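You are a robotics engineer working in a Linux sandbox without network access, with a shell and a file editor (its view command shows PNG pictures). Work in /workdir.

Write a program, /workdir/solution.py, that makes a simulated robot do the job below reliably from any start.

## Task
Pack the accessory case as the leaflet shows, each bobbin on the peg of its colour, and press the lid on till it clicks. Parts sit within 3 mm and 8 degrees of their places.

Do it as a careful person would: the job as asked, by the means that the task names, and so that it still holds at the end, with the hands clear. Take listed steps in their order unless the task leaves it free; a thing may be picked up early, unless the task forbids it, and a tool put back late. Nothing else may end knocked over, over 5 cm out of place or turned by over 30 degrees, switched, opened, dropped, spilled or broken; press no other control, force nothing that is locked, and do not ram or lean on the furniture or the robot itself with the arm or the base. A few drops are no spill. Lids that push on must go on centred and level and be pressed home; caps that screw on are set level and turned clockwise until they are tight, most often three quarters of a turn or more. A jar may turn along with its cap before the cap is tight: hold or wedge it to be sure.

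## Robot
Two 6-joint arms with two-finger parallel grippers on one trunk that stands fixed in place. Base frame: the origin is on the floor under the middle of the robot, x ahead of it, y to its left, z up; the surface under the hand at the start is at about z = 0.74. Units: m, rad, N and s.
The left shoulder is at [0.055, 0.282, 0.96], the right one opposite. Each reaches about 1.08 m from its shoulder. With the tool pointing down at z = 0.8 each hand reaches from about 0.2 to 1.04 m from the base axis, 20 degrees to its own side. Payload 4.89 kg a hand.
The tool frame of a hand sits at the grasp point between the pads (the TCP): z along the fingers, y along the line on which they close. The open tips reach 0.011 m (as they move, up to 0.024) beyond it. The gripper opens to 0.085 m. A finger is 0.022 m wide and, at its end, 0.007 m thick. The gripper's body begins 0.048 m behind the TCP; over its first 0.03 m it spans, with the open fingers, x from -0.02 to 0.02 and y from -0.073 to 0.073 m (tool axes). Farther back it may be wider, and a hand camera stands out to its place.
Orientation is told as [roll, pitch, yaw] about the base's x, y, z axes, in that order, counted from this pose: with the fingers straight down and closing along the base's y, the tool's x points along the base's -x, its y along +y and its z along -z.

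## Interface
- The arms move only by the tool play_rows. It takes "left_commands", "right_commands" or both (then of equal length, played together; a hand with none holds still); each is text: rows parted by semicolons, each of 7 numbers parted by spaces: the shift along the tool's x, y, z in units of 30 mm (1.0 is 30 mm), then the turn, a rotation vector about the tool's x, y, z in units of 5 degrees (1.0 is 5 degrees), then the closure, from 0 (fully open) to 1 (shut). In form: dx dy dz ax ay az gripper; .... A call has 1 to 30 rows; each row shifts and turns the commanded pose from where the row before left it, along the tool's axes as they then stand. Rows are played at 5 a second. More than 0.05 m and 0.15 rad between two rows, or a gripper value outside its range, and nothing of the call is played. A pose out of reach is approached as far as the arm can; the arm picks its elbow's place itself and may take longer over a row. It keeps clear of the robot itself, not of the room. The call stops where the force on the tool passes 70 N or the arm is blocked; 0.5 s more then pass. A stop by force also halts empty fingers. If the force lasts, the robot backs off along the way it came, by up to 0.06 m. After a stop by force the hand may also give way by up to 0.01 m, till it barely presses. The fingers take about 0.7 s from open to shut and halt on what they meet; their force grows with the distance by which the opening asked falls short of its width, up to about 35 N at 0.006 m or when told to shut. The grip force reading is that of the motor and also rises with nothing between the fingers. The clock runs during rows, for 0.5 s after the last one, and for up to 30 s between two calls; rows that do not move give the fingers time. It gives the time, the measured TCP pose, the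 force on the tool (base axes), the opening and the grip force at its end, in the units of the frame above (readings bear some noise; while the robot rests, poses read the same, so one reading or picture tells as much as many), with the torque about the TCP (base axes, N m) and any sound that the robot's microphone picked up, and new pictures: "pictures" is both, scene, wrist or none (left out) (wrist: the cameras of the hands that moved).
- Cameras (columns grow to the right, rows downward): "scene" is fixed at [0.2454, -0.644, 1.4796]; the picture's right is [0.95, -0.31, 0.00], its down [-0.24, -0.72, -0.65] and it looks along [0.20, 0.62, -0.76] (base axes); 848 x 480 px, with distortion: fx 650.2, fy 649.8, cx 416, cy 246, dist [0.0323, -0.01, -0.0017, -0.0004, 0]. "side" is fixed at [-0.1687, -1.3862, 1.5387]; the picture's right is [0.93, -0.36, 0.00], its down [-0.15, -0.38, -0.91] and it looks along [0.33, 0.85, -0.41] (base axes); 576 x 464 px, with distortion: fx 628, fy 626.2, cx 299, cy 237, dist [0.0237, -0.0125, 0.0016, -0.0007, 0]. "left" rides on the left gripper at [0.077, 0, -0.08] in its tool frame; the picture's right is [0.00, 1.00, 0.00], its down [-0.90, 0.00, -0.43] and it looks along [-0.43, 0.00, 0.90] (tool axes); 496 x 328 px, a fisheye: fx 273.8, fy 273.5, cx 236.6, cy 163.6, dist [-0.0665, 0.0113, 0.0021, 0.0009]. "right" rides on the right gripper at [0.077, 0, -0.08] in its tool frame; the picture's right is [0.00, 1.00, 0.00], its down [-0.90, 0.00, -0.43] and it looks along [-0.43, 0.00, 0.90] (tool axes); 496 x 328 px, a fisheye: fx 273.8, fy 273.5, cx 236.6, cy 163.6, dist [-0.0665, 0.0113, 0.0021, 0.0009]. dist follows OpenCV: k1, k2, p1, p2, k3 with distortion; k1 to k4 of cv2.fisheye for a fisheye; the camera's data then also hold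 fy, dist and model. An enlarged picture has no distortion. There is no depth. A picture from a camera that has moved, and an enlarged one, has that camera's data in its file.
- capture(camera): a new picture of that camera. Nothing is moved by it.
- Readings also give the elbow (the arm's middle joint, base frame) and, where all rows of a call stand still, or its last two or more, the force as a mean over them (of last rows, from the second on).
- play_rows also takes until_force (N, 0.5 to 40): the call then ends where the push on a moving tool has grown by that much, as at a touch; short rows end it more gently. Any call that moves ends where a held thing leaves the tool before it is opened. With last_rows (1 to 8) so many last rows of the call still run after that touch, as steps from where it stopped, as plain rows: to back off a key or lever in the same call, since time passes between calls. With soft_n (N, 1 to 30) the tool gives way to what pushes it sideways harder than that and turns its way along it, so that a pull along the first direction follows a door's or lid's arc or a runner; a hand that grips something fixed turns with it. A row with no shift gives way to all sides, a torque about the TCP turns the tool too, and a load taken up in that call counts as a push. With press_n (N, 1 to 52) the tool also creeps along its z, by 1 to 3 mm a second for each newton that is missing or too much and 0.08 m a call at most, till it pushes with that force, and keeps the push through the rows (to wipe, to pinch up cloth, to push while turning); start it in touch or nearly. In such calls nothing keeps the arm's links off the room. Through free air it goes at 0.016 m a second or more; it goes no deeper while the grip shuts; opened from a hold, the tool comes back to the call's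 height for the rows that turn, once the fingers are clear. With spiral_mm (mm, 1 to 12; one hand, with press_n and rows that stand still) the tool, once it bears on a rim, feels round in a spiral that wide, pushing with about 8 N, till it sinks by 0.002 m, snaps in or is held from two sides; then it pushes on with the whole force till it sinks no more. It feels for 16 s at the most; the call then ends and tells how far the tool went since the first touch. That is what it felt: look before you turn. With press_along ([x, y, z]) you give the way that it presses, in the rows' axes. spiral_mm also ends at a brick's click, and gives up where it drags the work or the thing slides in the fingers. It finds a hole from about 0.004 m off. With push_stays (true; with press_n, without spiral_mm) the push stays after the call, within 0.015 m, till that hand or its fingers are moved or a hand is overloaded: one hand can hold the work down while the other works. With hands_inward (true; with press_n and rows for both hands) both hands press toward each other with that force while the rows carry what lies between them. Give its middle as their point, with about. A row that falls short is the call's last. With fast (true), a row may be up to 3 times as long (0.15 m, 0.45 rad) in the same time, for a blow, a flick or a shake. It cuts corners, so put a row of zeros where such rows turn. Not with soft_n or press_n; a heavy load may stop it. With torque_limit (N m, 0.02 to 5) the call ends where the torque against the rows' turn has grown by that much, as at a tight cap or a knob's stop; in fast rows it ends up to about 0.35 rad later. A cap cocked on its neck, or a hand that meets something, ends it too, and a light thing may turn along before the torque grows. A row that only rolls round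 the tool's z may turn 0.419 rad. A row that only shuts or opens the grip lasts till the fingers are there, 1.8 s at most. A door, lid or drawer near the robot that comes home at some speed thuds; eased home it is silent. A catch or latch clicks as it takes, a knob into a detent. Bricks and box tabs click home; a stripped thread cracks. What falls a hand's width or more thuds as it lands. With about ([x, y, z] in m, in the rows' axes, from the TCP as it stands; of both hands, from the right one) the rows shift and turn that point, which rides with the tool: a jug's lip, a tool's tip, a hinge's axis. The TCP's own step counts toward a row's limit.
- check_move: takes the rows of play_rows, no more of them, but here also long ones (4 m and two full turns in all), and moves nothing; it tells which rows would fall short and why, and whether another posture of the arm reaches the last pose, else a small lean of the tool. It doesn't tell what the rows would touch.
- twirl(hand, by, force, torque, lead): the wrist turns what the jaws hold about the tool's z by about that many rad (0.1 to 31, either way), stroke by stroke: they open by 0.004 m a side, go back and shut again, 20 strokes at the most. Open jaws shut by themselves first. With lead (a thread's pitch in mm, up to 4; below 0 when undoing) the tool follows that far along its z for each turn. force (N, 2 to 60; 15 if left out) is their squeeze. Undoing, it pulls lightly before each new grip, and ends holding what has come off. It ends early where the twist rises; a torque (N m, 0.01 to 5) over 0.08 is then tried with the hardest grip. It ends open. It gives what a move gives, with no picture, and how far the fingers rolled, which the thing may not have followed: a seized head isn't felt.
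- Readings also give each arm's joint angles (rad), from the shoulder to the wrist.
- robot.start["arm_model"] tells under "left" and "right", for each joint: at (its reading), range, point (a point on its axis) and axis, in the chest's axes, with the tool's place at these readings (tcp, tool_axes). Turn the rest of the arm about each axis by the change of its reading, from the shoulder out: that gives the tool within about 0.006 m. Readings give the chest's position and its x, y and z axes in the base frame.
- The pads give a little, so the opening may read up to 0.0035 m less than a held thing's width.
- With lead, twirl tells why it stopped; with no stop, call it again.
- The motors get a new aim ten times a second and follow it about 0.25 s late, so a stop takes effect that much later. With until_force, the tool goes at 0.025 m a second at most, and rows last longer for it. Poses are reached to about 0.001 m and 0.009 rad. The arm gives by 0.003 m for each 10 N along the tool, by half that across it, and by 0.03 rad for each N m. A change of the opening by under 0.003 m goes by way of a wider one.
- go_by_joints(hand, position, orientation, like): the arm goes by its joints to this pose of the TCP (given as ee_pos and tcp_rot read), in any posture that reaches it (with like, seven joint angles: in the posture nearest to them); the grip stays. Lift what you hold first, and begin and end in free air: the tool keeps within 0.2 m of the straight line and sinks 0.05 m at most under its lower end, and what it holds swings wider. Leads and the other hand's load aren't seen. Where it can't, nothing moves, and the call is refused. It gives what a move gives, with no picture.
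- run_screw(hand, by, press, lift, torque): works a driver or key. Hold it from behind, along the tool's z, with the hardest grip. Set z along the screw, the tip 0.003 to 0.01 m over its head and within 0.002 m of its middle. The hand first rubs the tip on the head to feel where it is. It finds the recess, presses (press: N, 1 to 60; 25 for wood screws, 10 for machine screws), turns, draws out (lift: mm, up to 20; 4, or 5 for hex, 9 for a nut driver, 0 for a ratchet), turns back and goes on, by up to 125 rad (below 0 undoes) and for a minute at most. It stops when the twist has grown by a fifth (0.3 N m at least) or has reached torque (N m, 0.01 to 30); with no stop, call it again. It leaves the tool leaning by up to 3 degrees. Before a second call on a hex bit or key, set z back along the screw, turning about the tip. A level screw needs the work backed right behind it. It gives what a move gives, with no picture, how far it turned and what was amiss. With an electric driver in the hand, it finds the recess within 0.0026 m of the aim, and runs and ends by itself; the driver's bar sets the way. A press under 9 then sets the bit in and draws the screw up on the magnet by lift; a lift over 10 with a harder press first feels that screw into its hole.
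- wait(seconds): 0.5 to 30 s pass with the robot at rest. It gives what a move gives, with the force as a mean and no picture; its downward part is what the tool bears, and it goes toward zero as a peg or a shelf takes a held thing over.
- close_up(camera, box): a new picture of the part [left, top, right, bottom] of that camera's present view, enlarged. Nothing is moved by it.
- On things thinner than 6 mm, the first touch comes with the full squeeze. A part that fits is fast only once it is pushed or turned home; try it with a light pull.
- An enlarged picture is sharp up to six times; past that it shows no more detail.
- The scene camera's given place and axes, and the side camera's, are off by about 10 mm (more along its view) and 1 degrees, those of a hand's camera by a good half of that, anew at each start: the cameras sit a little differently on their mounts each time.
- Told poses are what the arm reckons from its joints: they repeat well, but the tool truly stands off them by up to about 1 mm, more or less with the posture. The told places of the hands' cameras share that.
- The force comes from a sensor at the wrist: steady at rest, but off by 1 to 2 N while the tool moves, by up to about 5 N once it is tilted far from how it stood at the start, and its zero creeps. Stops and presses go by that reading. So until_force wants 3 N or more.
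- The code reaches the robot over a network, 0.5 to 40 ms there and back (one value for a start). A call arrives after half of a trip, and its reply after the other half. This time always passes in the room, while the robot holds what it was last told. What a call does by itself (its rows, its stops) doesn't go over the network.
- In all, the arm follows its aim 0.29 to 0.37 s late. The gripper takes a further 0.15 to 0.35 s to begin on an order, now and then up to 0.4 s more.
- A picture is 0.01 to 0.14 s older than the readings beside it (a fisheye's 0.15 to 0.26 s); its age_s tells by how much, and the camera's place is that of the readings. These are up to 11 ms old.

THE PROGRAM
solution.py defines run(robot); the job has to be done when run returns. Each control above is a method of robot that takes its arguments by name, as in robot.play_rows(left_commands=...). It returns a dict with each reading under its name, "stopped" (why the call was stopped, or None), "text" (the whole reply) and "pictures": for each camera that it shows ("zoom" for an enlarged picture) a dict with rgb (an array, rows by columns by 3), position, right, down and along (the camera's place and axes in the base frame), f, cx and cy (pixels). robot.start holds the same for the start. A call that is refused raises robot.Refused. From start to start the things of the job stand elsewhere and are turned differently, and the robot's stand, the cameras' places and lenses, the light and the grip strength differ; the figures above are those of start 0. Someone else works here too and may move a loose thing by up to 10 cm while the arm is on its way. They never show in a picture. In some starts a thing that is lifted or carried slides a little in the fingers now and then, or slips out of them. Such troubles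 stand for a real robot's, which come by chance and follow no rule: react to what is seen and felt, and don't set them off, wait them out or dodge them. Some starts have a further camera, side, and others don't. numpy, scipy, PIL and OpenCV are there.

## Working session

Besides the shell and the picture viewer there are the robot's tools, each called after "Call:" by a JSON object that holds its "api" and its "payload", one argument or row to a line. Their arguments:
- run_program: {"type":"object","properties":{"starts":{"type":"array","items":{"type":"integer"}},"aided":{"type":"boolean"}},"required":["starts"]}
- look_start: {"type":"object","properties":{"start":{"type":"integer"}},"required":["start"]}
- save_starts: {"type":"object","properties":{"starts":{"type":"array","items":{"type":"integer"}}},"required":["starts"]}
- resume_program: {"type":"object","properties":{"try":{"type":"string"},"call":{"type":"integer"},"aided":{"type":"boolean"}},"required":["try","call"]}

Start 0 reads:
t: 0.0
left_ee_pos: [0.5297, 0.2706, 1.0246]
left_tcp_rot: [0.0, 0.0, 0.0]
left_ft_force: [0.0, 0.0, 0.0]
left_wrist_torque: [0.0, 0.0, 0.0]
left_width: 0.0852
left_grip_force: 0.1
left_joint angles: [0.033, 0.002, 0.0, 1.876, 1.878, 1.571, 0.033]
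left_elbow: [0.06, 0.413, 1.3849]
right_ee_pos: [0.616, -0.1373, 1.0106]
right_tcp_rot: [0.0, -0.002, 0.0]
right_ft_force: [0.0, 0.0, 0.0]
right_wrist_torque: [0.0, 0.0, 0.0]
right_width: 0.0852
right_grip_force: 0.1
right_joint angles: [0.255, 0.319, 0.0, 1.539, 1.859, 1.571, 0.253]
right_elbow: [0.1871, -0.3799, 1.364]
chest position: [0.0001, 0.0002, 0.96]
chest axes: [[1.0, 0.0, 0.0], [0.0, 1.0, 0.0], [0.0, 0.0, 1.0]]
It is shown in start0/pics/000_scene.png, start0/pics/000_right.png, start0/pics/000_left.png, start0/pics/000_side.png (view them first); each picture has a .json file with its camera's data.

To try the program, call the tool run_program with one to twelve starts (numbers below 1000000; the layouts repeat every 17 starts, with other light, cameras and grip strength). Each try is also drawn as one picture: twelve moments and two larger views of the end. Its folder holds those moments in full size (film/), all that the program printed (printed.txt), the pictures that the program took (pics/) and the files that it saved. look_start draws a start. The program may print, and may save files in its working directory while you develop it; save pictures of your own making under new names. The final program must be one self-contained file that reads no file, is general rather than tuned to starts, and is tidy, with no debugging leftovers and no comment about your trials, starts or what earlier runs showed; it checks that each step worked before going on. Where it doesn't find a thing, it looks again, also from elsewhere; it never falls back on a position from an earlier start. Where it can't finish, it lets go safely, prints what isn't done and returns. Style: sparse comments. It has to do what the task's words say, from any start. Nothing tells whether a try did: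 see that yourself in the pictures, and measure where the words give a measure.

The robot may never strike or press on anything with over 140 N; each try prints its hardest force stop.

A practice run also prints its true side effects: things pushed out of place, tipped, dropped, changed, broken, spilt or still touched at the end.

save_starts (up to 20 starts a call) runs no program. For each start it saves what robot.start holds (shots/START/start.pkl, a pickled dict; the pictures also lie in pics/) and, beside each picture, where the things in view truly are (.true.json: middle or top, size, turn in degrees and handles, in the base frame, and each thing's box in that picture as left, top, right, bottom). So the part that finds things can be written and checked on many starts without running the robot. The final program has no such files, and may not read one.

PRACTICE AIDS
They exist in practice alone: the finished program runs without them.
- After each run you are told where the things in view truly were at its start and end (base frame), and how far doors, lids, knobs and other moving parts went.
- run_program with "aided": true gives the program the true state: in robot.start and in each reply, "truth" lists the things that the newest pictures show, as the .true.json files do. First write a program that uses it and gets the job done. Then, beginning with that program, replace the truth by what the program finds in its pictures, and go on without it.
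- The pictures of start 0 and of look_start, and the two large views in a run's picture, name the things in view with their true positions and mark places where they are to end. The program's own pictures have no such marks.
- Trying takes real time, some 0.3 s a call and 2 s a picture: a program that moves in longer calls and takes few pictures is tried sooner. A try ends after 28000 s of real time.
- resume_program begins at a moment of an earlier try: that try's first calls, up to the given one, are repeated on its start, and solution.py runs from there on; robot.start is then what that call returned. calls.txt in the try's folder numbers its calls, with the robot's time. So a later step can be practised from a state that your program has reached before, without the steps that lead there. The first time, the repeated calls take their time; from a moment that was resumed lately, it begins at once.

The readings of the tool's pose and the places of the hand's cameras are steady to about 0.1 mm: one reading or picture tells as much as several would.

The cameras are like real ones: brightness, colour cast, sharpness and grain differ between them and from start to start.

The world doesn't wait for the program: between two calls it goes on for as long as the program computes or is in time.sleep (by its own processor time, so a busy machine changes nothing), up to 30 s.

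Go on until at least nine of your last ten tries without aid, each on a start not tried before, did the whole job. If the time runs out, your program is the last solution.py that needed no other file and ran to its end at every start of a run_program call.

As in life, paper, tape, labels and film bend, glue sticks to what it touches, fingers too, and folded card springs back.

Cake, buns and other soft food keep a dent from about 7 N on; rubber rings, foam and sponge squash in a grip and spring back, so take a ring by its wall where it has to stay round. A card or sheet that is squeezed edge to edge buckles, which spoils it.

```bash
cd /workdir; ls -laR . | head -50; cat start0/pics/*.json; nproc; free -g; python3 -V
```

```text
.:
total 16
drwxr-xr-x  4 agent agent 4096 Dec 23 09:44 .
drwxr-xr-x 22 root  root  4096 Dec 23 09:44 ..
drwxr-xr-x  2 agent agent 4096 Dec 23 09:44 pics
drwxr-xr-x  3 agent agent 4096 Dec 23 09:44 start0

./pics:
total 8
drwxr-xr-x 2 agent agent 4096 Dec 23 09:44 .
drwxr-xr-x 4 agent agent 4096 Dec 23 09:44 ..

./start0:
total 12
drwxr-xr-x 3 agent agent 4096 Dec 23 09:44 .
drwxr-xr-x 4 agent agent 4096 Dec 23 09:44 ..
drwxr-xr-x 2 agent agent 4096 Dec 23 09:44 pics

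./start0/pics:
total 1452
drwxr-xr-x 2 agent agent   4096 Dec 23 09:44 .
drwxr-xr-x 3 agent agent   4096 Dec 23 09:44 ..
-rw-r--r-- 1 agent agent    272 Jan  1  1970 000_left.json
-rw-r--r-- 1 agent agent 251300 Jan  1  1970 000_left.png
-rw-r--r-- 1 agent agent    272 Jan  1  1970 000_right.json
-rw-r--r-- 1 agent agent 260060 Jan  1  1970 000_right.png
-rw-r--r-- 1 agent agent    274 Jan  1  1970 000_scene.json
-rw-r--r-- 1 agent agent 567133 Jan  1  1970 000_scene.png
-rw-r--r-- 1 agent agent    277 Jan  1  1970 000_side.json
-rw-r--r-- 1 agent agent 374058 Jan  1  1970 000_side.png
{"position": [0.4518, 0.2707, 1.1046], "right": [-0.0008, 1.0, -0.0006], "down": [0.9027, 0.001, 0.4305], "along": [0.4305, -0.0002, -0.9027], "f": 273.8, "cx": 236.6, "cy": 163.6, "fy": 273.5, "dist": [-0.0665, 0.0113, 0.0021, 0.0009], "model": "fisheye", "age_s": 0.209}{"position": [0.539, -0.1373, 1.0904], "right": [-0.0009, 1.0, -0.0005], "down": [0.9024, 0.0011, 0.4308], "along": [0.4308, 0.0001, -0.9024], "f": 273.8, "cx": 236.6, "cy": 163.6, "fy": 273.5, "dist": [-0.0665, 0.0113, 0.0021, 0.0009], "model": "fisheye", "age_s": 0.162}{"position": [0.2454, -0.644, 1.4796], "right": [0.9502, -0.3116, 0.0], "down": [-0.236, -0.7197, -0.653], "along": [0.2035, 0.6205, -0.7574], "f": 650.2, "cx": 416.0, "cy": 246.0, "fy": 649.8, "dist": [0.0323, -0.01, -0.0017, -0.0004, 0], "model": "radial", "age_s": 0.093}{"position": [-0.1687, -1.3862, 1.5387], "right": [0.933, -0.3599, 0.0], "down": [-0.1465, -0.3798, -0.9134], "along": [0.3287, 0.8522, -0.407], "f": 628.0, "cx": 299.0, "cy": 237.0, "fy": 626.2, "dist": [0.0237, -0.0125, 0.0016, -0.0007, 0], "model": "radial", "age_s": 0.096}2
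               total        used        free      shared  buff/cache   available
Mem:               3           0           3           0           0           3
Swap:              0           0           0
Python 3.13.15
```

View /workdir/start0/pics/000_scene.png

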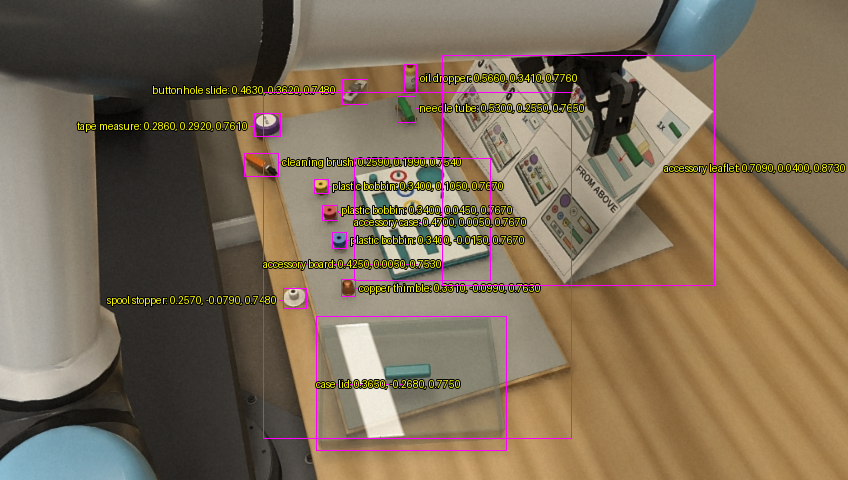

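View /workdir/start0/pics/000_right.png

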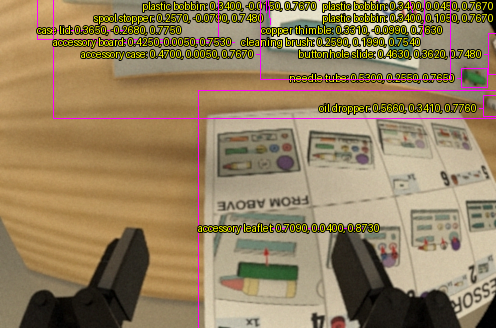

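View /workdir/start0/pics/000_left.png

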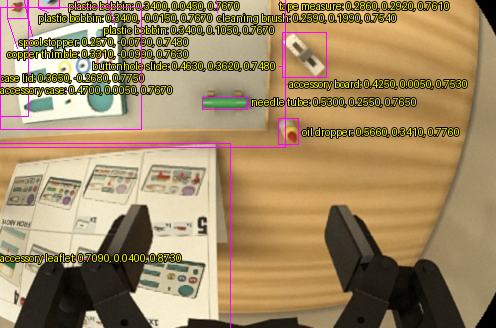

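View /workdir/start0/pics/000_side.png

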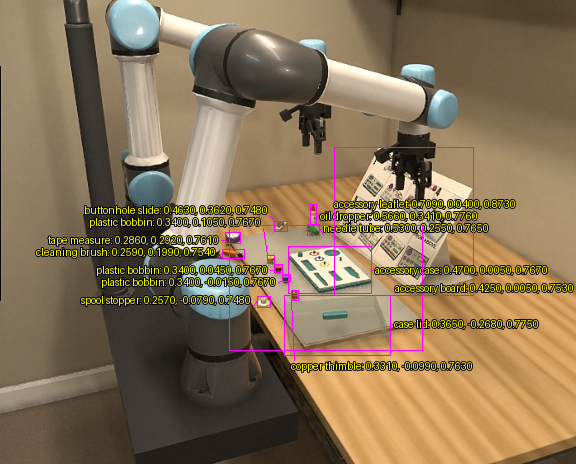

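Call:
{"api": "save_starts", "payload": {
  "starts": [0,1,2,3,4,5,6,7,8,9,10,11,12,13,14,15,16]
}}

```text
shots/0: start.pkl, pics/000_scene.true.json, pics/000_right.true.json, pics/000_left.true.json, pics/000_side.true.json
shots/1: start.pkl, pics/000_scene.true.json, pics/000_right.true.json, pics/000_left.true.json, pics/000_side.true.json
shots/2: start.pkl, pics/000_scene.true.json, pics/000_right.true.json, pics/000_left.true.json, pics/000_side.true.json
shots/3: start.pkl, pics/000_scene.true.json, pics/000_right.true.json, pics/000_left.true.json, pics/000_side.true.json
shots/4: start.pkl, pics/000_scene.true.json, pics/000_right.true.json, pics/000_left.true.json, pics/000_side.true.json
shots/5: start.pkl, pics/000_scene.true.json, pics/000_right.true.json, pics/000_left.true.json, pics/000_side.true.json
shots/6: start.pkl, pics/000_scene.true.json, pics/000_right.true.json, pics/000_left.true.json, pics/000_side.true.json
shots/7: start.pkl, pics/000_scene.true.json, pics/000_right.true.json, pics/000_left.true.json, pics/000_side.true.json
shots/8: start.pkl, pics/000_scene.true.json, pics/000_right.true.json, pics/000_left.true.json, pics/000_side.true.json
shots/9: start.pkl, pics/000_scene.true.json, pics/000_right.true.json, pics/000_left.true.json, pics/000_side.true.json
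shots/10: start.pkl, pics/000_scene.true.json, pics/000_right.true.json, pics/000_left.true.json, pics/000_side.true.json
shots/11: start.pkl, pics/000_scene.true.json, pics/000_right.true.json, pics/000_left.true.json, pics/000_side.true.json
shots/12: start.pkl, pics/000_scene.true.json, pics/000_right.true.json, pics/000_left.true.json, pics/000_side.true.json
shots/13: start.pkl, pics/000_scene.true.json, pics/000_right.true.json, pics/000_left.true.json, pics/000_side.true.json
shots/14: start.pkl, pics/000_scene.true.json, pics/000_right.true.json, pics/000_left.true.json, pics/000_side.true.json
shots/15: start.pkl, pics/000_scene.true.json, pics/000_right.true.json, pics/000_left.true.json, pics/000_side.true.json
shots/16: start.pkl, pics/000_scene.true.json, pics/000_right.true.json, pics/000_left.true.json, pics/000_side.true.json
```

```bash
cd /workdir; ls -R shots/0 shots/1; cat shots/0/pics/000_scene.true.json; echo; python3 -c "
import pickle
s=pickle.load(open('shots/0/start.pkl','rb'))
for k,v in s.items():
    if k=='pictures':
        for c,p in v.items(): print(c,{a:(b if a!='rgb' else b.shape) for a,b in p.items()})
    else: print(k,':',v)
"; pip list 2>/dev/null
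```

```text
shots/0:
pics
start.pkl

shots/0/pics:
000_left.json
000_left.png
000_left.true.json
000_right.json
000_right.png
000_right.true.json
000_scene.json
000_scene.png
000_scene.true.json
000_side.json
000_side.png
000_side.true.json

shots/1:
pics
start.pkl

shots/1/pics:
000_left.json
000_left.png
000_left.true.json
000_right.json
000_right.png
000_right.true.json
000_scene.json
000_scene.png
000_scene.true.json
000_side.json
000_side.png
000_side.true.json
{"time_s": 0.0, "things": [{"name": "plastic bobbin", "centre": [0.34, 0.045, 0.767], "size": [0.02, 0.02, 0.012], "yaw": -90.0, "tilt": 0, "foot_top_z": [0.761, 0.773], "box": [322, 205, 337, 220]}, {"name": "plastic bobbin", "centre": [0.34, -0.015, 0.767], "size": [0.02, 0.02, 0.012], "yaw": -90.0, "tilt": 0, "foot_top_z": [0.761, 0.773], "box": [332, 232, 346, 248]}, {"name": "plastic bobbin", "centre": [0.34, 0.105, 0.767], "size": [0.02, 0.02, 0.012], "yaw": -90.0, "tilt": 0, "foot_top_z": [0.761, 0.773], "box": [314, 179, 328, 193]}, {"name": "spool stopper", "centre": [0.257, -0.079, 0.748], "size": [0.032, 0.032, 0.017], "yaw": -125.0, "tilt": 0, "foot_top_z": [0.74, 0.757], "box": [283, 288, 306, 308]}, {"name": "copper thimble", "centre": [0.331, -0.099, 0.763], "size": [0.019, 0.019, 0.02], "yaw": -48.0, "tilt": 0, "foot_top_z": [0.753, 0.773], "box": [341, 279, 355, 296]}, {"name": "tape measure", "centre": [0.286, 0.292, 0.761], "size": [0.043, 0.043, 0.017], "yaw": 95.0, "tilt": 0, "foot_top_z": [0.753, 0.77], "box": [254, 113, 280, 136]}, {"name": "oil dropper", "centre": [0.566, 0.341, 0.776], "size": [0.02, 0.02, 0.072], "yaw": 41.0, "tilt": 0, "foot_top_z": [0.74, 0.812], "box": [404, 64, 416, 92]}, {"name": "needle tube", "centre": [0.53, 0.255, 0.765], "size": [0.016, 0.016, 0.058], "yaw":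 150.0, "tilt": 90, "foot_top_z": [0.757, 0.773], "box": [397, 96, 415, 122]}, {"name": "buttonhole slide", "centre": [0.463, 0.362, 0.748], "size": [0.066, 0.02, 0.017], "yaw": 47.0, "tilt": 0, "foot_top_z": [0.74, 0.757], "box": [342, 79, 367, 104]}, {"name": "cleaning brush", "centre": [0.259, 0.199, 0.754], "size": [0.076, 0.012, 0.015], "yaw": -61.0, "tilt": 16, "foot_top_z": [0.74, 0.768], "box": [244, 153, 278, 176]}, {"name": "case lid", "centre": [0.365, -0.268, 0.775], "size": [0.22, 0.15, 0.048], "yaw": -15.0, "tilt": 6, "foot_top_z": [0.74, 0.81], "box": [316, 316, 506, 450]}, {"name": "accessory leaflet", "centre": [0.709, 0.04, 0.873], "size": [0.42, 0.193, 0.265], "yaw": -85.0, "tilt": 0, "foot_top_z": [0.74, 1.005], "box": [442, 55, 714, 285]}, {"name": "accessory case", "centre": [0.47, 0.005, 0.767], "size": [0.22, 0.15, 0.028], "yaw": -90.0, "tilt": 0, "foot_top_z": [0.753, 0.781], "box": [354, 158, 490, 280]}, {"name": "accessory board", "centre": [0.425, 0.005, 0.753], "size": [0.62, 0.3, 0.027], "yaw": -90.0, "tilt": 0, "foot_top_z": [0.74, 0.767], "box": [263, 92, 571, 438]}]}
stopped : None
text : t: 0.0
left_ee_pos: [0.5297, 0.2706, 1.0246]
left_tcp_rot: [0.0, 0.0, 0.0]
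left_ft_force: [0.0, 0.0, 0.0]
left_wrist_torque: [0.0, 0.0, 0.0]
left_width: 0.0852
left_grip_force: 0.1
left_joint angles: [0.033, 0.002, 0.0, 1.876, 1.878, 1.571, 0.033]
left_elbow: [0.06, 0.413, 1.3849]
right_ee_pos: [0.616, -0.1373, 1.0106]
right_tcp_rot: [0.0, -0.002, 0.0]
right_ft_force: [0.0, 0.0, 0.0]
right_wrist_torque: [0.0, 0.0, 0.0]
right_width: 0.0852
right_grip_force: 0.1
right_joint angles: [0.255, 0.319, 0.0, 1.539, 1.859, 1.571, 0.253]
right_elbow: [0.1871, -0.3799, 1.364]
chest position: [0.0001, 0.0002, 0.96]
chest axes: [[1.0, 0.0, 0.0], [0.0, 1.0, 0.0], [0.0, 0.0, 1.0]]
t : 0.0
left_ee_pos : [0.5297, 0.2706, 1.0246]
left_tcp_rot : [0.0, 0.0, 0.0]
left_ft_force : [0.0, 0.0, 0.0]
left_wrist_torque : [0.0, 0.0, 0.0]
left_width : 0.0852
left_grip_force : 0.1
left_joint angles : [0.033, 0.002, 0.0, 1.876, 1.878, 1.571, 0.033]
left_elbow : [0.06, 0.413, 1.3849]
right_ee_pos : [0.616, -0.1373, 1.0106]
right_tcp_rot : [0.0, -0.002, 0.0]
right_ft_force : [0.0, 0.0, 0.0]
right_wrist_torque : [0.0, 0.0, 0.0]
right_width : 0.0852
right_grip_force : 0.1
right_joint angles : [0.255, 0.319, 0.0, 1.539, 1.859, 1.571, 0.253]
right_elbow : [0.1871, -0.3799, 1.364]
chest position : [0.0001, 0.0002, 0.96]
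chest axes : [[1.0, 0.0, 0.0], [0.0, 1.0, 0.0], [0.0, 0.0, 1.0]]
scene {'position': array([ 0.2454, -0.644 ,  1.4796]), 'right': array([ 0.9502, -0.3116,  0.    ]), 'down': array([-0.236 , -0.7197, -0.653 ]), 'along': array([ 0.2035,  0.6205, -0.7574]), 'f': 650.2, 'cx': 416.0, 'cy': 246.0, 'fy': 649.8, 'dist': array([ 0.0323, -0.01  , -0.0017, -0.0004,  0.    ]), 'model': 'radial', 'age_s': 0.093, 'rgb': (480, 848, 3)}
right {'position': array([ 0.539 , -0.1373,  1.0904]), 'right': array([-9.e-04,  1.e+00, -5.e-04]), 'down': array([0.9024, 0.0011, 0.4308]), 'along': array([ 4.308e-01,  1.000e-04, -9.024e-01]), 'f': 273.8, 'cx': 236.6, 'cy': 163.6, 'fy': 273.5, 'dist': array([-0.0665,  0.0113,  0.0021,  0.0009]), 'model': 'fisheye', 'age_s': 0.162, 'rgb': (328, 496, 3)}
left {'position': array([0.4518, 0.2707, 1.1046]), 'right': array([-8.e-04,  1.e+00, -6.e-04]), 'down': array([0.9027, 0.001 , 0.4305]), 'along': array([ 4.305e-01, -2.000e-04, -9.027e-01]), 'f': 273.8, 'cx': 236.6, 'cy': 163.6, 'fy': 273.5, 'dist': array([-0.0665,  0.0113,  0.0021,  0.0009]), 'model': 'fisheye', 'age_s': 0.209, 'rgb': (328, 496, 3)}
side {'position': array([-0.1687, -1.3862,  1.5387]), 'right': array([ 0.933 , -0.3599,  0.    ]), 'down': array([-0.1465, -0.3798, -0.9134]), 'along': array([ 0.3287,  0.8522, -0.407 ]), 'f': 628.0, 'cx': 299.0, 'cy': 237.0, 'fy': 626.2, 'dist': array([ 0.0237, -0.0125,  0.0016, -0.0007,  0.    ]), 'model': 'radial', 'age_s': 0.096, 'rgb': (464, 576, 3)}
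arm_model : {'left': {'at': [0.03281, 0.00105, 0.0, 1.87675, 1.87832, 1.57097, 0.03281], 'range': [[-2.96706, 2.96706], [-1.65806, 1.95477], [0.0, 0.0], [0.03491, 2.86234], [-1.15192, 4.76475], [-2.96706, 2.96706], [-3.05433, 3.05433]], 'point': [[0.06, 0.42, 0.0], [0.0555, 0.2821, 0.0], [0.0555, 0.2821, 0.0], [0.0603, 0.413, 0.425], [0.4337, 0.4007, 0.3065], [0.4296, 0.2738, 0.3065], [0.5295, 0.2705, 0.2066]], 'axis': [[0.0, 0.0, -1.0], [0.0328, 0.9995, 0.0], [0.0, 0.0, 0.0], [0.0328, 0.9995, 0.0], [-0.0328, -0.9995, 0.0], [0.9995, -0.0328, 0.0005], [-0.0005, -0.0001, 1.0]], 'slides': [False, False, False, False, False, False, False], 'tcp': [0.5296, 0.2705, 0.0645], 'tool_axes': [[-1.0, -0.0001, -0.0005], [-0.0001, 1.0, 0.0001], [0.0005, 0.0001, -1.0]]}, 'right': {'at': [0.25395, 0.31887, 0.0, 1.53938, 1.85912, 1.5708, 0.2536], 'range': [[-2.96706, 2.96706], [-1.65806, 1.95477], [0.0, 0.0], [0.03491, 2.86234], [-1.15192, 4.76475], [-2.96706, 2.96706], [-3.05433, 3.05433]], 'point': [[0.06, -0.42, 0.0], [0.0253, -0.2864, 0.0], [0.0253, -0.2864, 0.0], [0.1872, -0.3797, 0.4036], [0.5511, -0.2853, 0.2925], [0.5191, -0.1623, 0.2925], [0.616, -0.1372, 0.1925]], 'axis': [[0.0, 0.0, 1.0], [-0.2513, 0.9679, 0.0], [0.0, 0.0, 0.0], [-0.2513, 0.9679, 0.0], [0.2513, -0.9679, 0.0], [-0.9679, -0.2513, -0.0009], [0.0009, 0.0001, -1.0]], 'slides': [False, False, False, False, False, False, False], 'tcp': [0.6162, -0.1372, 0.0505], 'tool_axes': [[-1.0, -0.0003, -0.0009], [-0.0003, 1.0, 0.0001], [0.0009, 0.0001, -1.0]]}}
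```

```bash
cd /workdir; python3 -c "
import json,glob,pickle
for i in range(17):
    T={}
    seen=set()
    print('== start',i)
    s=pickle.load(open(f'shots/{i}/start.pkl','rb'))
    print(' cams',{c:(p['rgb'].shape[:2],p['f']) for c,p in s['pictures'].items()}, s['pictures']['scene']['position'], s['left_ee_pos'],s['right_ee_pos'], s['chest position'])
    for f in sorted(glob.glob(f'shots/{i}/pics/*.true.json')):
        for t in json.load(open(f))['things']:
            k=(t['name'],tuple(t.get('centre',t.get('top',[]))))
            if k in seen: continue
            seen.add(k)
            T[k]=t
    for k in sorted(T):
        t=T[k]; print('   %-18s'%t['name'],{a:b for a,b in t.items() if a not in('name','box')})
" > all_truth.txt; head -120 all_truth.txt; python3 -c "import cv2,scipy,numpy,PIL;print(cv2.__version__,scipy.__version__,numpy.__version__,PIL.__version__)"
```

```text
== start 0
 cams {'scene': ((480, 848), 650.2), 'right': ((328, 496), 273.8), 'left': ((328, 496), 273.8), 'side': ((464, 576), 628.0)} [ 0.2454 -0.644   1.4796] [0.5297, 0.2706, 1.0246] [0.616, -0.1373, 1.0106] [0.0001, 0.0002, 0.96]
   accessory board    {'centre': [0.425, 0.005, 0.753], 'size': [0.62, 0.3, 0.027], 'yaw': -90.0, 'tilt': 0, 'foot_top_z': [0.74, 0.767]}
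   accessory case     {'centre': [0.47, 0.005, 0.767], 'size': [0.22, 0.15, 0.028], 'yaw': -90.0, 'tilt': 0, 'foot_top_z': [0.753, 0.781]}
   accessory leaflet  {'centre': [0.709, 0.04, 0.873], 'size': [0.42, 0.193, 0.265], 'yaw': -85.0, 'tilt': 0, 'foot_top_z': [0.74, 1.005]}
   buttonhole slide   {'centre': [0.463, 0.362, 0.748], 'size': [0.066, 0.02, 0.017], 'yaw': 47.0, 'tilt': 0, 'foot_top_z': [0.74, 0.757]}
   case lid           {'centre': [0.365, -0.268, 0.775], 'size': [0.22, 0.15, 0.048], 'yaw': -15.0, 'tilt': 6, 'foot_top_z': [0.74, 0.81]}
   cleaning brush     {'centre': [0.259, 0.199, 0.754], 'size': [0.076, 0.012, 0.015], 'yaw': -61.0, 'tilt': 16, 'foot_top_z': [0.74, 0.768]}
   copper thimble     {'centre': [0.331, -0.099, 0.763], 'size': [0.019, 0.019, 0.02], 'yaw': -48.0, 'tilt': 0, 'foot_top_z': [0.753, 0.773]}
   needle tube        {'centre': [0.53, 0.255, 0.765], 'size': [0.016, 0.016, 0.058], 'yaw': 150.0, 'tilt': 90, 'foot_top_z': [0.757, 0.773]}
   oil dropper        {'centre': [0.566, 0.341, 0.776], 'size': [0.02, 0.02, 0.072], 'yaw': 41.0, 'tilt': 0, 'foot_top_z': [0.74, 0.812]}
   plastic bobbin     {'centre': [0.34, -0.015, 0.767], 'size': [0.02, 0.02, 0.012], 'yaw': -90.0, 'tilt': 0, 'foot_top_z': [0.761, 0.773]}
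   plastic bobbin     {'centre': [0.34, 0.045, 0.767], 'size': [0.02, 0.02, 0.012], 'yaw': -90.0, 'tilt': 0, 'foot_top_z': [0.761, 0.773]}
   plastic bobbin     {'centre': [0.34, 0.105, 0.767], 'size': [0.02, 0.02, 0.012], 'yaw': -90.0, 'tilt': 0, 'foot_top_z': [0.761, 0.773]}
   spool stopper      {'centre': [0.257, -0.079, 0.748], 'size': [0.032, 0.032, 0.017], 'yaw': -125.0, 'tilt': 0, 'foot_top_z': [0.74, 0.757]}
   tape measure       {'centre': [0.286, 0.292, 0.761], 'size': [0.043, 0.043, 0.017], 'yaw': 95.0, 'tilt': 0, 'foot_top_z': [0.753, 0.77]}
== start 1
 cams {'scene': ((480, 848), 644.7), 'right': ((328, 496), 273.8), 'left': ((328, 496), 273.8), 'side': ((464, 576), 598.5)} [0.8628 0.3396 1.6511] [0.5436, 0.4244, 1.0594] [0.5519, -0.0976, 1.0187] [-0.0001, 0.0001, 0.9601]
   accessory board    {'centre': [0.525, 0.055, 0.753], 'size': [0.62, 0.3, 0.027], 'yaw': -90.0, 'tilt': 0, 'foot_top_z': [0.74, 0.767]}
   accessory case     {'centre': [0.57, 0.055, 0.767], 'size': [0.22, 0.15, 0.028], 'yaw': -90.0, 'tilt': 0, 'foot_top_z': [0.753, 0.781]}
   accessory leaflet  {'centre': [0.826, -0.026, 0.873], 'size': [0.42, 0.193, 0.265], 'yaw': -94.0, 'tilt': 0, 'foot_top_z': [0.74, 1.005]}
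   buttonhole slide   {'centre': [0.396, 0.257, 0.761], 'size': [0.066, 0.02, 0.017], 'yaw': 28.0, 'tilt': 0, 'foot_top_z': [0.753, 0.77]}
   case lid           {'centre': [0.546, -0.207, 0.777], 'size': [0.22, 0.15, 0.048], 'yaw': -105.0, 'tilt': 0, 'foot_top_z': [0.753, 0.801]}
   cleaning brush     {'centre': [0.515, 0.346, 0.76], 'size': [0.076, 0.012, 0.015], 'yaw': -91.0, 'tilt': 0, 'foot_top_z': [0.753, 0.768]}
   copper thimble     {'centre': [0.464, 0.407, 0.75], 'size': [0.019, 0.019, 0.02], 'yaw': 136.0, 'tilt': 0, 'foot_top_z': [0.74, 0.76]}
   needle tube        {'centre': [0.63, 0.305, 0.765], 'size': [0.016, 0.016, 0.058], 'yaw': 160.0, 'tilt': 90, 'foot_top_z': [0.757, 0.773]}
   oil dropper        {'centre': [0.461, 0.217, 0.789], 'size': [0.02, 0.02, 0.072], 'yaw': -29.0, 'tilt': 0, 'foot_top_z': [0.753, 0.825]}
   plastic bobbin     {'centre': [0.44, 0.035, 0.767], 'size': [0.02, 0.02, 0.012], 'yaw': -90.0, 'tilt': 0, 'foot_top_z': [0.761, 0.773]}
   plastic bobbin     {'centre': [0.44, 0.095, 0.767], 'size': [0.02, 0.02, 0.012], 'yaw': -90.0, 'tilt': 0, 'foot_top_z': [0.761, 0.773]}
   plastic bobbin     {'centre': [0.44, 0.155, 0.767], 'size': [0.02, 0.02, 0.012], 'yaw': -90.0, 'tilt': 0, 'foot_top_z': [0.761, 0.773]}
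   spool stopper      {'centre': [0.61, 0.22, 0.761], 'size': [0.032, 0.032, 0.017], 'yaw': -21.0, 'tilt': 0, 'foot_top_z': [0.753, 0.77]}
   tape measure       {'centre': [0.403, 0.399, 0.748], 'size': [0.043, 0.043, 0.017], 'yaw': 4.0, 'tilt': 0, 'foot_top_z': [0.74, 0.757]}
== start 2
 cams {'scene': ((480, 848), 610.9), 'right': ((328, 496), 273.8), 'left': ((328, 496), 273.8), 'side': ((464, 576), 523.5)} [0.8412 0.5129 1.5843] [0.6171, 0.4155, 1.0991] [0.5368, -0.1625, 1.0281] [0.0002, -0.0001, 0.96]
   accessory board    {'centre': [0.575, 0.055, 0.753], 'size': [0.62, 0.3, 0.027], 'yaw': -90.0, 'tilt': 0, 'foot_top_z': [0.74, 0.767]}
   accessory case     {'centre': [0.62, 0.055, 0.767], 'size': [0.22, 0.15, 0.028], 'yaw': -90.0, 'tilt': 0, 'foot_top_z': [0.753, 0.781]}
   accessory leaflet  {'centre': [0.871, -0.022, 0.873], 'size': [0.42, 0.193, 0.265], 'yaw': -96.0, 'tilt': 0, 'foot_top_z': [0.74, 1.005]}
   buttonhole slide   {'centre': [0.408, 0.11, 0.748], 'size': [0.066, 0.02, 0.017], 'yaw': -95.0, 'tilt': 0, 'foot_top_z': [0.74, 0.757]}
   case lid           {'centre': [0.59, -0.167, 0.777], 'size': [0.22, 0.15, 0.048], 'yaw': 0.0, 'tilt': 0, 'foot_top_z': [0.753, 0.801]}
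   cleaning brush     {'centre': [0.679, 0.215, 0.76], 'size': [0.076, 0.012, 0.015], 'yaw': 143.0, 'tilt': 0, 'foot_top_z': [0.753, 0.768]}
   copper thimble     {'centre': [0.772, 0.061, 0.748], 'size': [0.019, 0.019, 0.02], 'yaw': -94.0, 'tilt': 97, 'foot_top_z': [0.738, 0.759]}
   needle tube        {'centre': [0.68, 0.305, 0.765], 'size': [0.016, 0.016, 0.058], 'yaw': 166.0, 'tilt': 90, 'foot_top_z': [0.757, 0.773]}
   oil dropper        {'centre': [0.59, 0.404, 0.776], 'size': [0.02, 0.02, 0.072], 'yaw': 172.0, 'tilt': 0, 'foot_top_z': [0.74, 0.812]}
   plastic bobbin     {'centre': [0.49, 0.035, 0.767], 'size': [0.02, 0.02, 0.012], 'yaw': -90.0, 'tilt': 0, 'foot_top_z': [0.761, 0.773]}
   plastic bobbin     {'centre': [0.49, 0.095, 0.767], 'size': [0.02, 0.02, 0.012], 'yaw': -90.0, 'tilt': 0, 'foot_top_z': [0.761, 0.773]}
   plastic bobbin     {'centre': [0.49, 0.155, 0.767], 'size': [0.02, 0.02, 0.012], 'yaw': -90.0, 'tilt': 0, 'foot_top_z': [0.761, 0.773]}
   spool stopper      {'centre': [0.436, -0.095, 0.761], 'size': [0.032, 0.032, 0.017], 'yaw': 77.0, 'tilt': 0, 'foot_top_z': [0.753, 0.77]}
   tape measure       {'centre': [0.623, 0.344, 0.761], 'size': [0.043, 0.043, 0.017], 'yaw': 136.0, 'tilt': 0, 'foot_top_z': [0.753, 0.77]}
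== start 3
 cams {'scene': ((480, 848), 576.8), 'right': ((328, 496), 273.8), 'left': ((328, 496), 273.8), 'side': ((464, 576), 598.8)} [ 0.0924 -0.6992  1.4423] [0.6059, 0.3571, 1.0854] [0.5496, -0.1085, 1.0881] [-0.0002, 0.0, 0.96]
   accessory board    {'centre': [0.425, 0.005, 0.753], 'size': [0.62, 0.3, 0.027], 'yaw': -90.0, 'tilt': 0, 'foot_top_z': [0.74, 0.767]}
   accessory case     {'centre': [0.47, 0.005, 0.767], 'size': [0.22, 0.15, 0.028], 'yaw': -90.0, 'tilt': 0, 'foot_top_z': [0.753, 0.781]}
   accessory leaflet  {'centre': [0.742, 0.054, 0.873], 'size': [0.42, 0.193, 0.265], 'yaw': -91.0, 'tilt': 0, 'foot_top_z': [0.74, 1.005]}
   buttonhole slide   {'centre': [0.342, 0.358, 0.748], 'size': [0.066, 0.02, 0.017], 'yaw': 91.0, 'tilt': 0, 'foot_top_z': [0.74, 0.757]}
   case lid           {'centre': [0.424, -0.292, 0.777], 'size': [0.22, 0.15, 0.048], 'yaw': -149.0, 'tilt': 0, 'foot_top_z': [0.753, 0.801]}
   cleaning brush     {'centre': [0.371, -0.055, 0.76], 'size': [0.076, 0.012, 0.015], 'yaw': 92.0, 'tilt': 0, 'foot_top_z': [0.753, 0.768]}
   copper thimble     {'centre': [0.25, 0.068, 0.75], 'size': [0.019, 0.019, 0.02], 'yaw': -90.0, 'tilt': 0, 'foot_top_z': [0.74, 0.76]}
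   needle tube        {'centre': [0.53, 0.255, 0.765], 'size': [0.016, 0.016, 0.058], 'yaw': 146.0, 'tilt': 90, 'foot_top_z': [0.757, 0.773]}
   oil dropper        {'centre': [0.614, 0.27, 0.776], 'size': [0.02, 0.02, 0.072], 'yaw': -98.0, 'tilt': 0, 'foot_top_z': [0.74, 0.812]}
   plastic bobbin     {'centre': [0.34, -0.015, 0.767], 'size': [0.02, 0.02, 0.012], 'yaw': -90.0, 'tilt': 0, 'foot_top_z': [0.761, 0.773]}
   plastic bobbin     {'centre': [0.34, 0.045, 0.767], 'size': [0.02, 0.02, 0.012], 'yaw': -90.0, 'tilt': 0, 'foot_top_z': [0.761, 0.773]}
   plastic bobbin     {'centre': [0.34, 0.105, 0.767], 'size': [0.02, 0.02, 0.012], 'yaw': -90.0, 'tilt': 0, 'foot_top_z': [0.761, 0.773]}
   spool stopper      {'centre': [0.297, -0.11, 0.761], 'size': [0.032, 0.032, 0.017], 'yaw': -86.0, 'tilt': 0, 'foot_top_z': [0.753, 0.77]}
   tape measure       {'centre': [0.306, 0.262, 0.761], 'size': [0.043, 0.043, 0.017], 'yaw': -64.0, 'tilt': 0, 'foot_top_z': [0.753, 0.77]}
== start 4
 cams {'scene': ((480, 848), 617.4), 'right': ((328, 496), 273.8), 'left': ((328, 496), 273.8), 'side': ((464, 576), 580.1)} [ 0.1809 -0.7791  1.3616] [0.629, 0.1991, 1.064] [0.545, -0.3154, 1.0165] [0.0001, 0.0, 0.9601]
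   accessory board    {'centre': [0.475, -0.095, 0.753], 'size': [0.62, 0.3, 0.027], 'yaw': -90.0, 'tilt': 0, 'foot_top_z': [0.74, 0.767]}
   accessory case     {'centre': [0.52, -0.095, 0.767], 'size': [0.22, 0.15, 0.028], 'yaw': -90.0, 'tilt': 0, 'foot_top_z': [0.753, 0.781]}
   accessory leaflet  {'centre': [0.785, -0.116, 0.873], 'size': [0.42, 0.193, 0.265], 'yaw': -92.0, 'tilt': 0, 'foot_top_z': [0.74, 1.005]}
   buttonhole slide   {'centre': [0.433, 0.232, 0.757], 'size': [0.066, 0.02, 0.017], 'yaw': -97.0, 'tilt': 16, 'foot_top_z': [0.74, 0.774]}
   case lid           {'centre': [0.435, -0.341, 0.777], 'size': [0.22, 0.15, 0.048], 'yaw': -171.0, 'tilt': 0, 'foot_top_z': [0.753, 0.801]}
   cleaning brush     {'centre': [0.365, 0.195, 0.76], 'size': [0.076, 0.012, 0.015], 'yaw': -128.0, 'tilt': 0, 'foot_top_z': [0.753, 0.768]}
   copper thimble     {'centre': [0.347, -0.101, 0.763], 'size': [0.019, 0.019, 0.02], 'yaw': -109.0, 'tilt': 0, 'foot_top_z': [0.753, 0.773]}
   needle tube        {'centre': [0.58, 0.155, 0.765], 'size': [0.016, 0.016, 0.058], 'yaw': 139.0, 'tilt': 90, 'foot_top_z': [0.757, 0.773]}
   oil dropper        {'centre': [0.345, 0.019, 0.789], 'size': [0.02, 0.02, 0.072], 'yaw': 84.0, 'tilt': 0, 'foot_top_z': [0.753, 0.825]}
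   plastic bobbin     {'centre': [0.39, -0.115, 0.767], 'size': [0.02, 0.02, 0.012], 'yaw': -90.0, 'tilt': 0, 'foot_top_z': [0.761, 0.773]}
   plastic bobbin     {'centre': [0.39, -0.055, 0.767], 'size': [0.02, 0.02, 0.012], 'yaw': -90.0, 'tilt': 0, 'foot_top_z': [0.761, 0.773]}
   plastic bobbin     {'centre': [0.39, 0.005, 0.767], 'size': [0.02, 0.02, 0.012], 'yaw': -90.0, 'tilt': 0, 'foot_top_z': [0.761, 0.773]}
   spool stopper      {'centre': [0.468, 0.151, 0.761], 'size': [0.032, 0.032, 0.017], 'yaw': -14.0, 'tilt': 0, 'foot_top_z': [0.753, 0.77]}
   tape measure       {'centre': [0.545, 0.251, 0.748], 'size': [0.043, 0.043, 0.017], 'yaw': 8.0, 'tilt': 0, 'foot_top_z': [0.74, 0.757]}
== start 5
 cams {'scene': ((480, 848), 582.3), 'right': ((328, 496), 273.8), 'left': ((328, 496), 273.8), 'side': ((464, 576), 571.1)} [0.2495 0.4543 1.5999] [0.6295, 0.4208, 1.0715] [0.5475, -0.1195, 1.0165] [0.0, 0.0001, 0.96]
   accessory board    {'centre': [0.625, -0.045, 0.753], 'size': [0.62, 0.3, 0.027], 'yaw': -90.0, 'tilt': 0, 'foot_top_z': [0.74, 0.767]}
   accessory case     {'centre': [0.67, -0.045, 0.767], 'size': [0.22, 0.15, 0.028], 'yaw': -90.0, 'tilt': 0, 'foot_top_z': [0.753, 0.781]}
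   accessory leaflet  {'centre': [0.936, -0.025, 0.873], 'size': [0.42, 0.193, 0.265], 'yaw': -80.0, 'tilt': 0, 'foot_top_z': [0.74, 1.005]}
   buttonhole slide   {'centre': [0.554, 0.234, 0.761], 'size': [0.066, 0.02, 0.017], 'yaw': 146.0, 'tilt': 0, 'foot_top_z': [0.753, 0.77]}
   case lid           {'centre': [0.555, -0.284, 0.777], 'size': [0.22, 0.15, 0.048], 'yaw': -175.0, 'tilt': 0, 'foot_top_z': [0.753, 0.801]}
   cleaning brush     {'centre': [0.518, 0.125, 0.76], 'size': [0.076, 0.012, 0.015], 'yaw': 172.0, 'tilt': 0, 'foot_top_z': [0.753, 0.768]}
   copper thimble     {'centre': [0.451, 0.249, 0.75], 'size': [0.019, 0.019, 0.02], 'yaw': 44.0, 'tilt': 0, 'foot_top_z': [0.74, 0.76]}
   needle tube        {'centre': [0.73, 0.205, 0.765], 'size': [0.016, 0.016, 0.058], 'yaw': 121.0, 'tilt': 90, 'foot_top_z': [0.757, 0.773]}
   oil dropper        {'centre': [0.715, 0.284, 0.776], 'size': [0.02, 0.02, 0.072], 'yaw': -167.0, 'tilt': 0, 'foot_top_z': [0.74, 0.812]}
   plastic bobbin     {'centre': [0.54, -0.065, 0.767], 'size': [0.02, 0.02, 0.012], 'yaw': -90.0, 'tilt': 0, 'foot_top_z': [0.761, 0.773]}
   plastic bobbin     {'centre': [0.54, -0.005, 0.767], 'size': [0.02, 0.02, 0.012], 'yaw': -90.0, 'tilt': 0, 'foot_top_z': [0.761, 0.773]}
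   plastic bobbin     {'centre': [0.54, 0.055, 0.767], 'size': [0.02, 0.02, 0.012], 'yaw': -90.0, 'tilt': 0, 'foot_top_z': [0.761, 0.773]}
   spool stopper      {'centre': [0.493, -0.125, 0.761], 'size': [0.032, 0.032, 0.017], 'yaw': 18.0, 'tilt': 0, 'foot_top_z': [0.753, 0.77]}
   tape measure       {'centre': [0.645, 0.301, 0.748], 'size': [0.043, 0.043, 0.017], 'yaw': 90.0, 'tilt': 0, 'foot_top_z': [0.74, 0.757]}
== start 6
 cams {'scene': ((480, 848), 557.3), 'right': ((328, 496), 273.8), 'left': ((328, 496), 273.8), 'side': ((464, 576), 570.9)} [0.8229 0.6542 1.5069] [0.563, 0.3298, 1.0119] [0.6475, -0.174, 1.0336] [-0.0001, -0.0001, 0.96]
   accessory board    {'centre': [0.625, 0.055, 0.753], 'size': [0.62, 0.3, 0.027], 'yaw': -90.0, 'tilt': 0, 'foot_top_z': [0.74, 0.767]}
   accessory case     {'centre': [0.67, 0.055, 0.767], 'size': [0.22, 0.15, 0.028], 'yaw': -90.0, 'tilt': 0, 'foot_top_z': [0.753, 0.781]}
   accessory leaflet  {'centre': [0.943, 0.059, 0.873], 'size': [0.42, 0.193, 0.265], 'yaw': -74.0, 'tilt': 0, 'foot_top_z': [0.74, 1.005]}
   buttonhole slide   {'centre': [0.463, 0.151, 0.758], 'size': [0.066, 0.02, 0.017], 'yaw': -49.0, 'tilt': 20, 'foot_top_z': [0.74, 0.776]}
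   case lid           {'centre': [0.634, -0.231, 0.777], 'size': [0.22, 0.15, 0.048], 'yaw': 52.0, 'tilt': 0, 'foot_top_z': [0.753, 0.801]}
   cleaning brush     {'centre': [0.641, 0.393, 0.747], 'size': [0.076, 0.012, 0.015], 'yaw': 27.0, 'tilt': 0, 'foot_top_z': [0.74, 0.755]}
   copper thimble     {'centre': [0.722, 0.205, 0.763], 'size': [0.019, 0.019, 0.02], 'yaw': -121.0, 'tilt': 0, 'foot_top_z': [0.753, 0.773]}
   needle tube        {'centre': [0.73, 0.305, 0.765], 'size': [0.016, 0.016, 0.058], 'yaw': 154.0, 'tilt': 90, 'foot_top_z': [0.757, 0.773]}
   oil dropper        {'centre': [0.653, 0.205, 0.789], 'size': [0.02, 0.02, 0.072], 'yaw': -76.0, 'tilt': 0, 'foot_top_z': [0.753, 0.825]}
   plastic bobbin     {'centre': [0.54, 0.035, 0.767], 'size': [0.02, 0.02, 0.012], 'yaw': -90.0, 'tilt': 0, 'foot_top_z': [0.761, 0.773]}
   plastic bobbin     {'centre': [0.54, 0.095, 0.767], 'size': [0.02, 0.02, 0.012], 'yaw': -90.0, 'tilt': 0, 'foot_top_z': [0.761, 0.773]}
   plastic bobbin     {'centre': [0.54, 0.155, 0.767], 'size': [0.02, 0.02, 0.012], 'yaw': -90.0, 'tilt': 0, 'foot_top_z': [0.761, 0.773]}
   spool stopper      {'centre': [0.595, 0.2, 0.761], 'size': [0.032, 0.032, 0.017], 'yaw': -124.0, 'tilt': 0, 'foot_top_z': [0.753, 0.77]}
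   tape measure       {'centre': [0.459, 0.261, 0.756], 'size': [0.043, 0.043, 0.017], 'yaw': 13.0, 'tilt': 23, 'foot_top_z': [0.738, 0.773]}
== start 7
 cams {'scene': ((480, 848), 625.0), 'right': ((328, 496), 273.8), 'left': ((328, 496), 273.8), 'side': ((464, 576), 628.0)} [ 0.2181 -0.8603  1.4036] [0.6832, 0.3452, 1.0763] [0.6867, -0.3498, 1.0289] [-0.0, 0.0, 0.9599]
   accessory board    {'centre': [0.475, -0.095, 0.753], 'size': [0.62, 0.3, 0.027], 'yaw': -90.0, 'tilt': 0, 'foot_top_z': [0.74, 0.767]}
   accessory case     {'centre': [0.52, -0.095, 0.767], 'size': [0.22, 0.15, 0.028], 'yaw': -90.0, 'tilt': 0, 'foot_top_z': [0.753, 0.781]}
   accessory leaflet  {'centre': [0.796, -0.091, 0.873], 'size': [0.42, 0.193, 0.265], 'yaw': -84.0, 'tilt': 0, 'foot_top_z': [0.74, 1.005]}
   buttonhole slide   {'centre': [0.503, 0.125, 0.761], 'size': [0.066, 0.02, 0.017], 'yaw': -5.0, 'tilt': 0, 'foot_top_z': [0.753, 0.77]}
   case lid           {'centre': [0.464, -0.366, 0.777], 'size': [0.22, 0.15, 0.048], 'yaw': 82.0, 'tilt': 0, 'foot_top_z': [0.753, 0.801]}
   cleaning brush     {'centre': [0.361, 0.243, 0.747], 'size': [0.076, 0.012, 0.015], 'yaw': 36.0, 'tilt': 0, 'foot_top_z': [0.74, 0.755]}
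4.12.0 1.16.1 2.3.5 12.3.0
```

```bash
cd /workdir; mkdir -p view; python3 -c "
from PIL import Image
import pickle
ims=[Image.fromarray(pickle.load(open(f'shots/{i}/start.pkl','rb'))['pictures']['scene']['rgb']) for i in range(17)]
for k in range(3):
    M=Image.new('RGB',(848*2,480*3))
    for j,im in enumerate(ims[k*6:k*6+6]): M.paste(im,((j%2)*848,(j//2)*480))
    M.save(f'view/m{k}.png')
"
```

```text
(no output)
```

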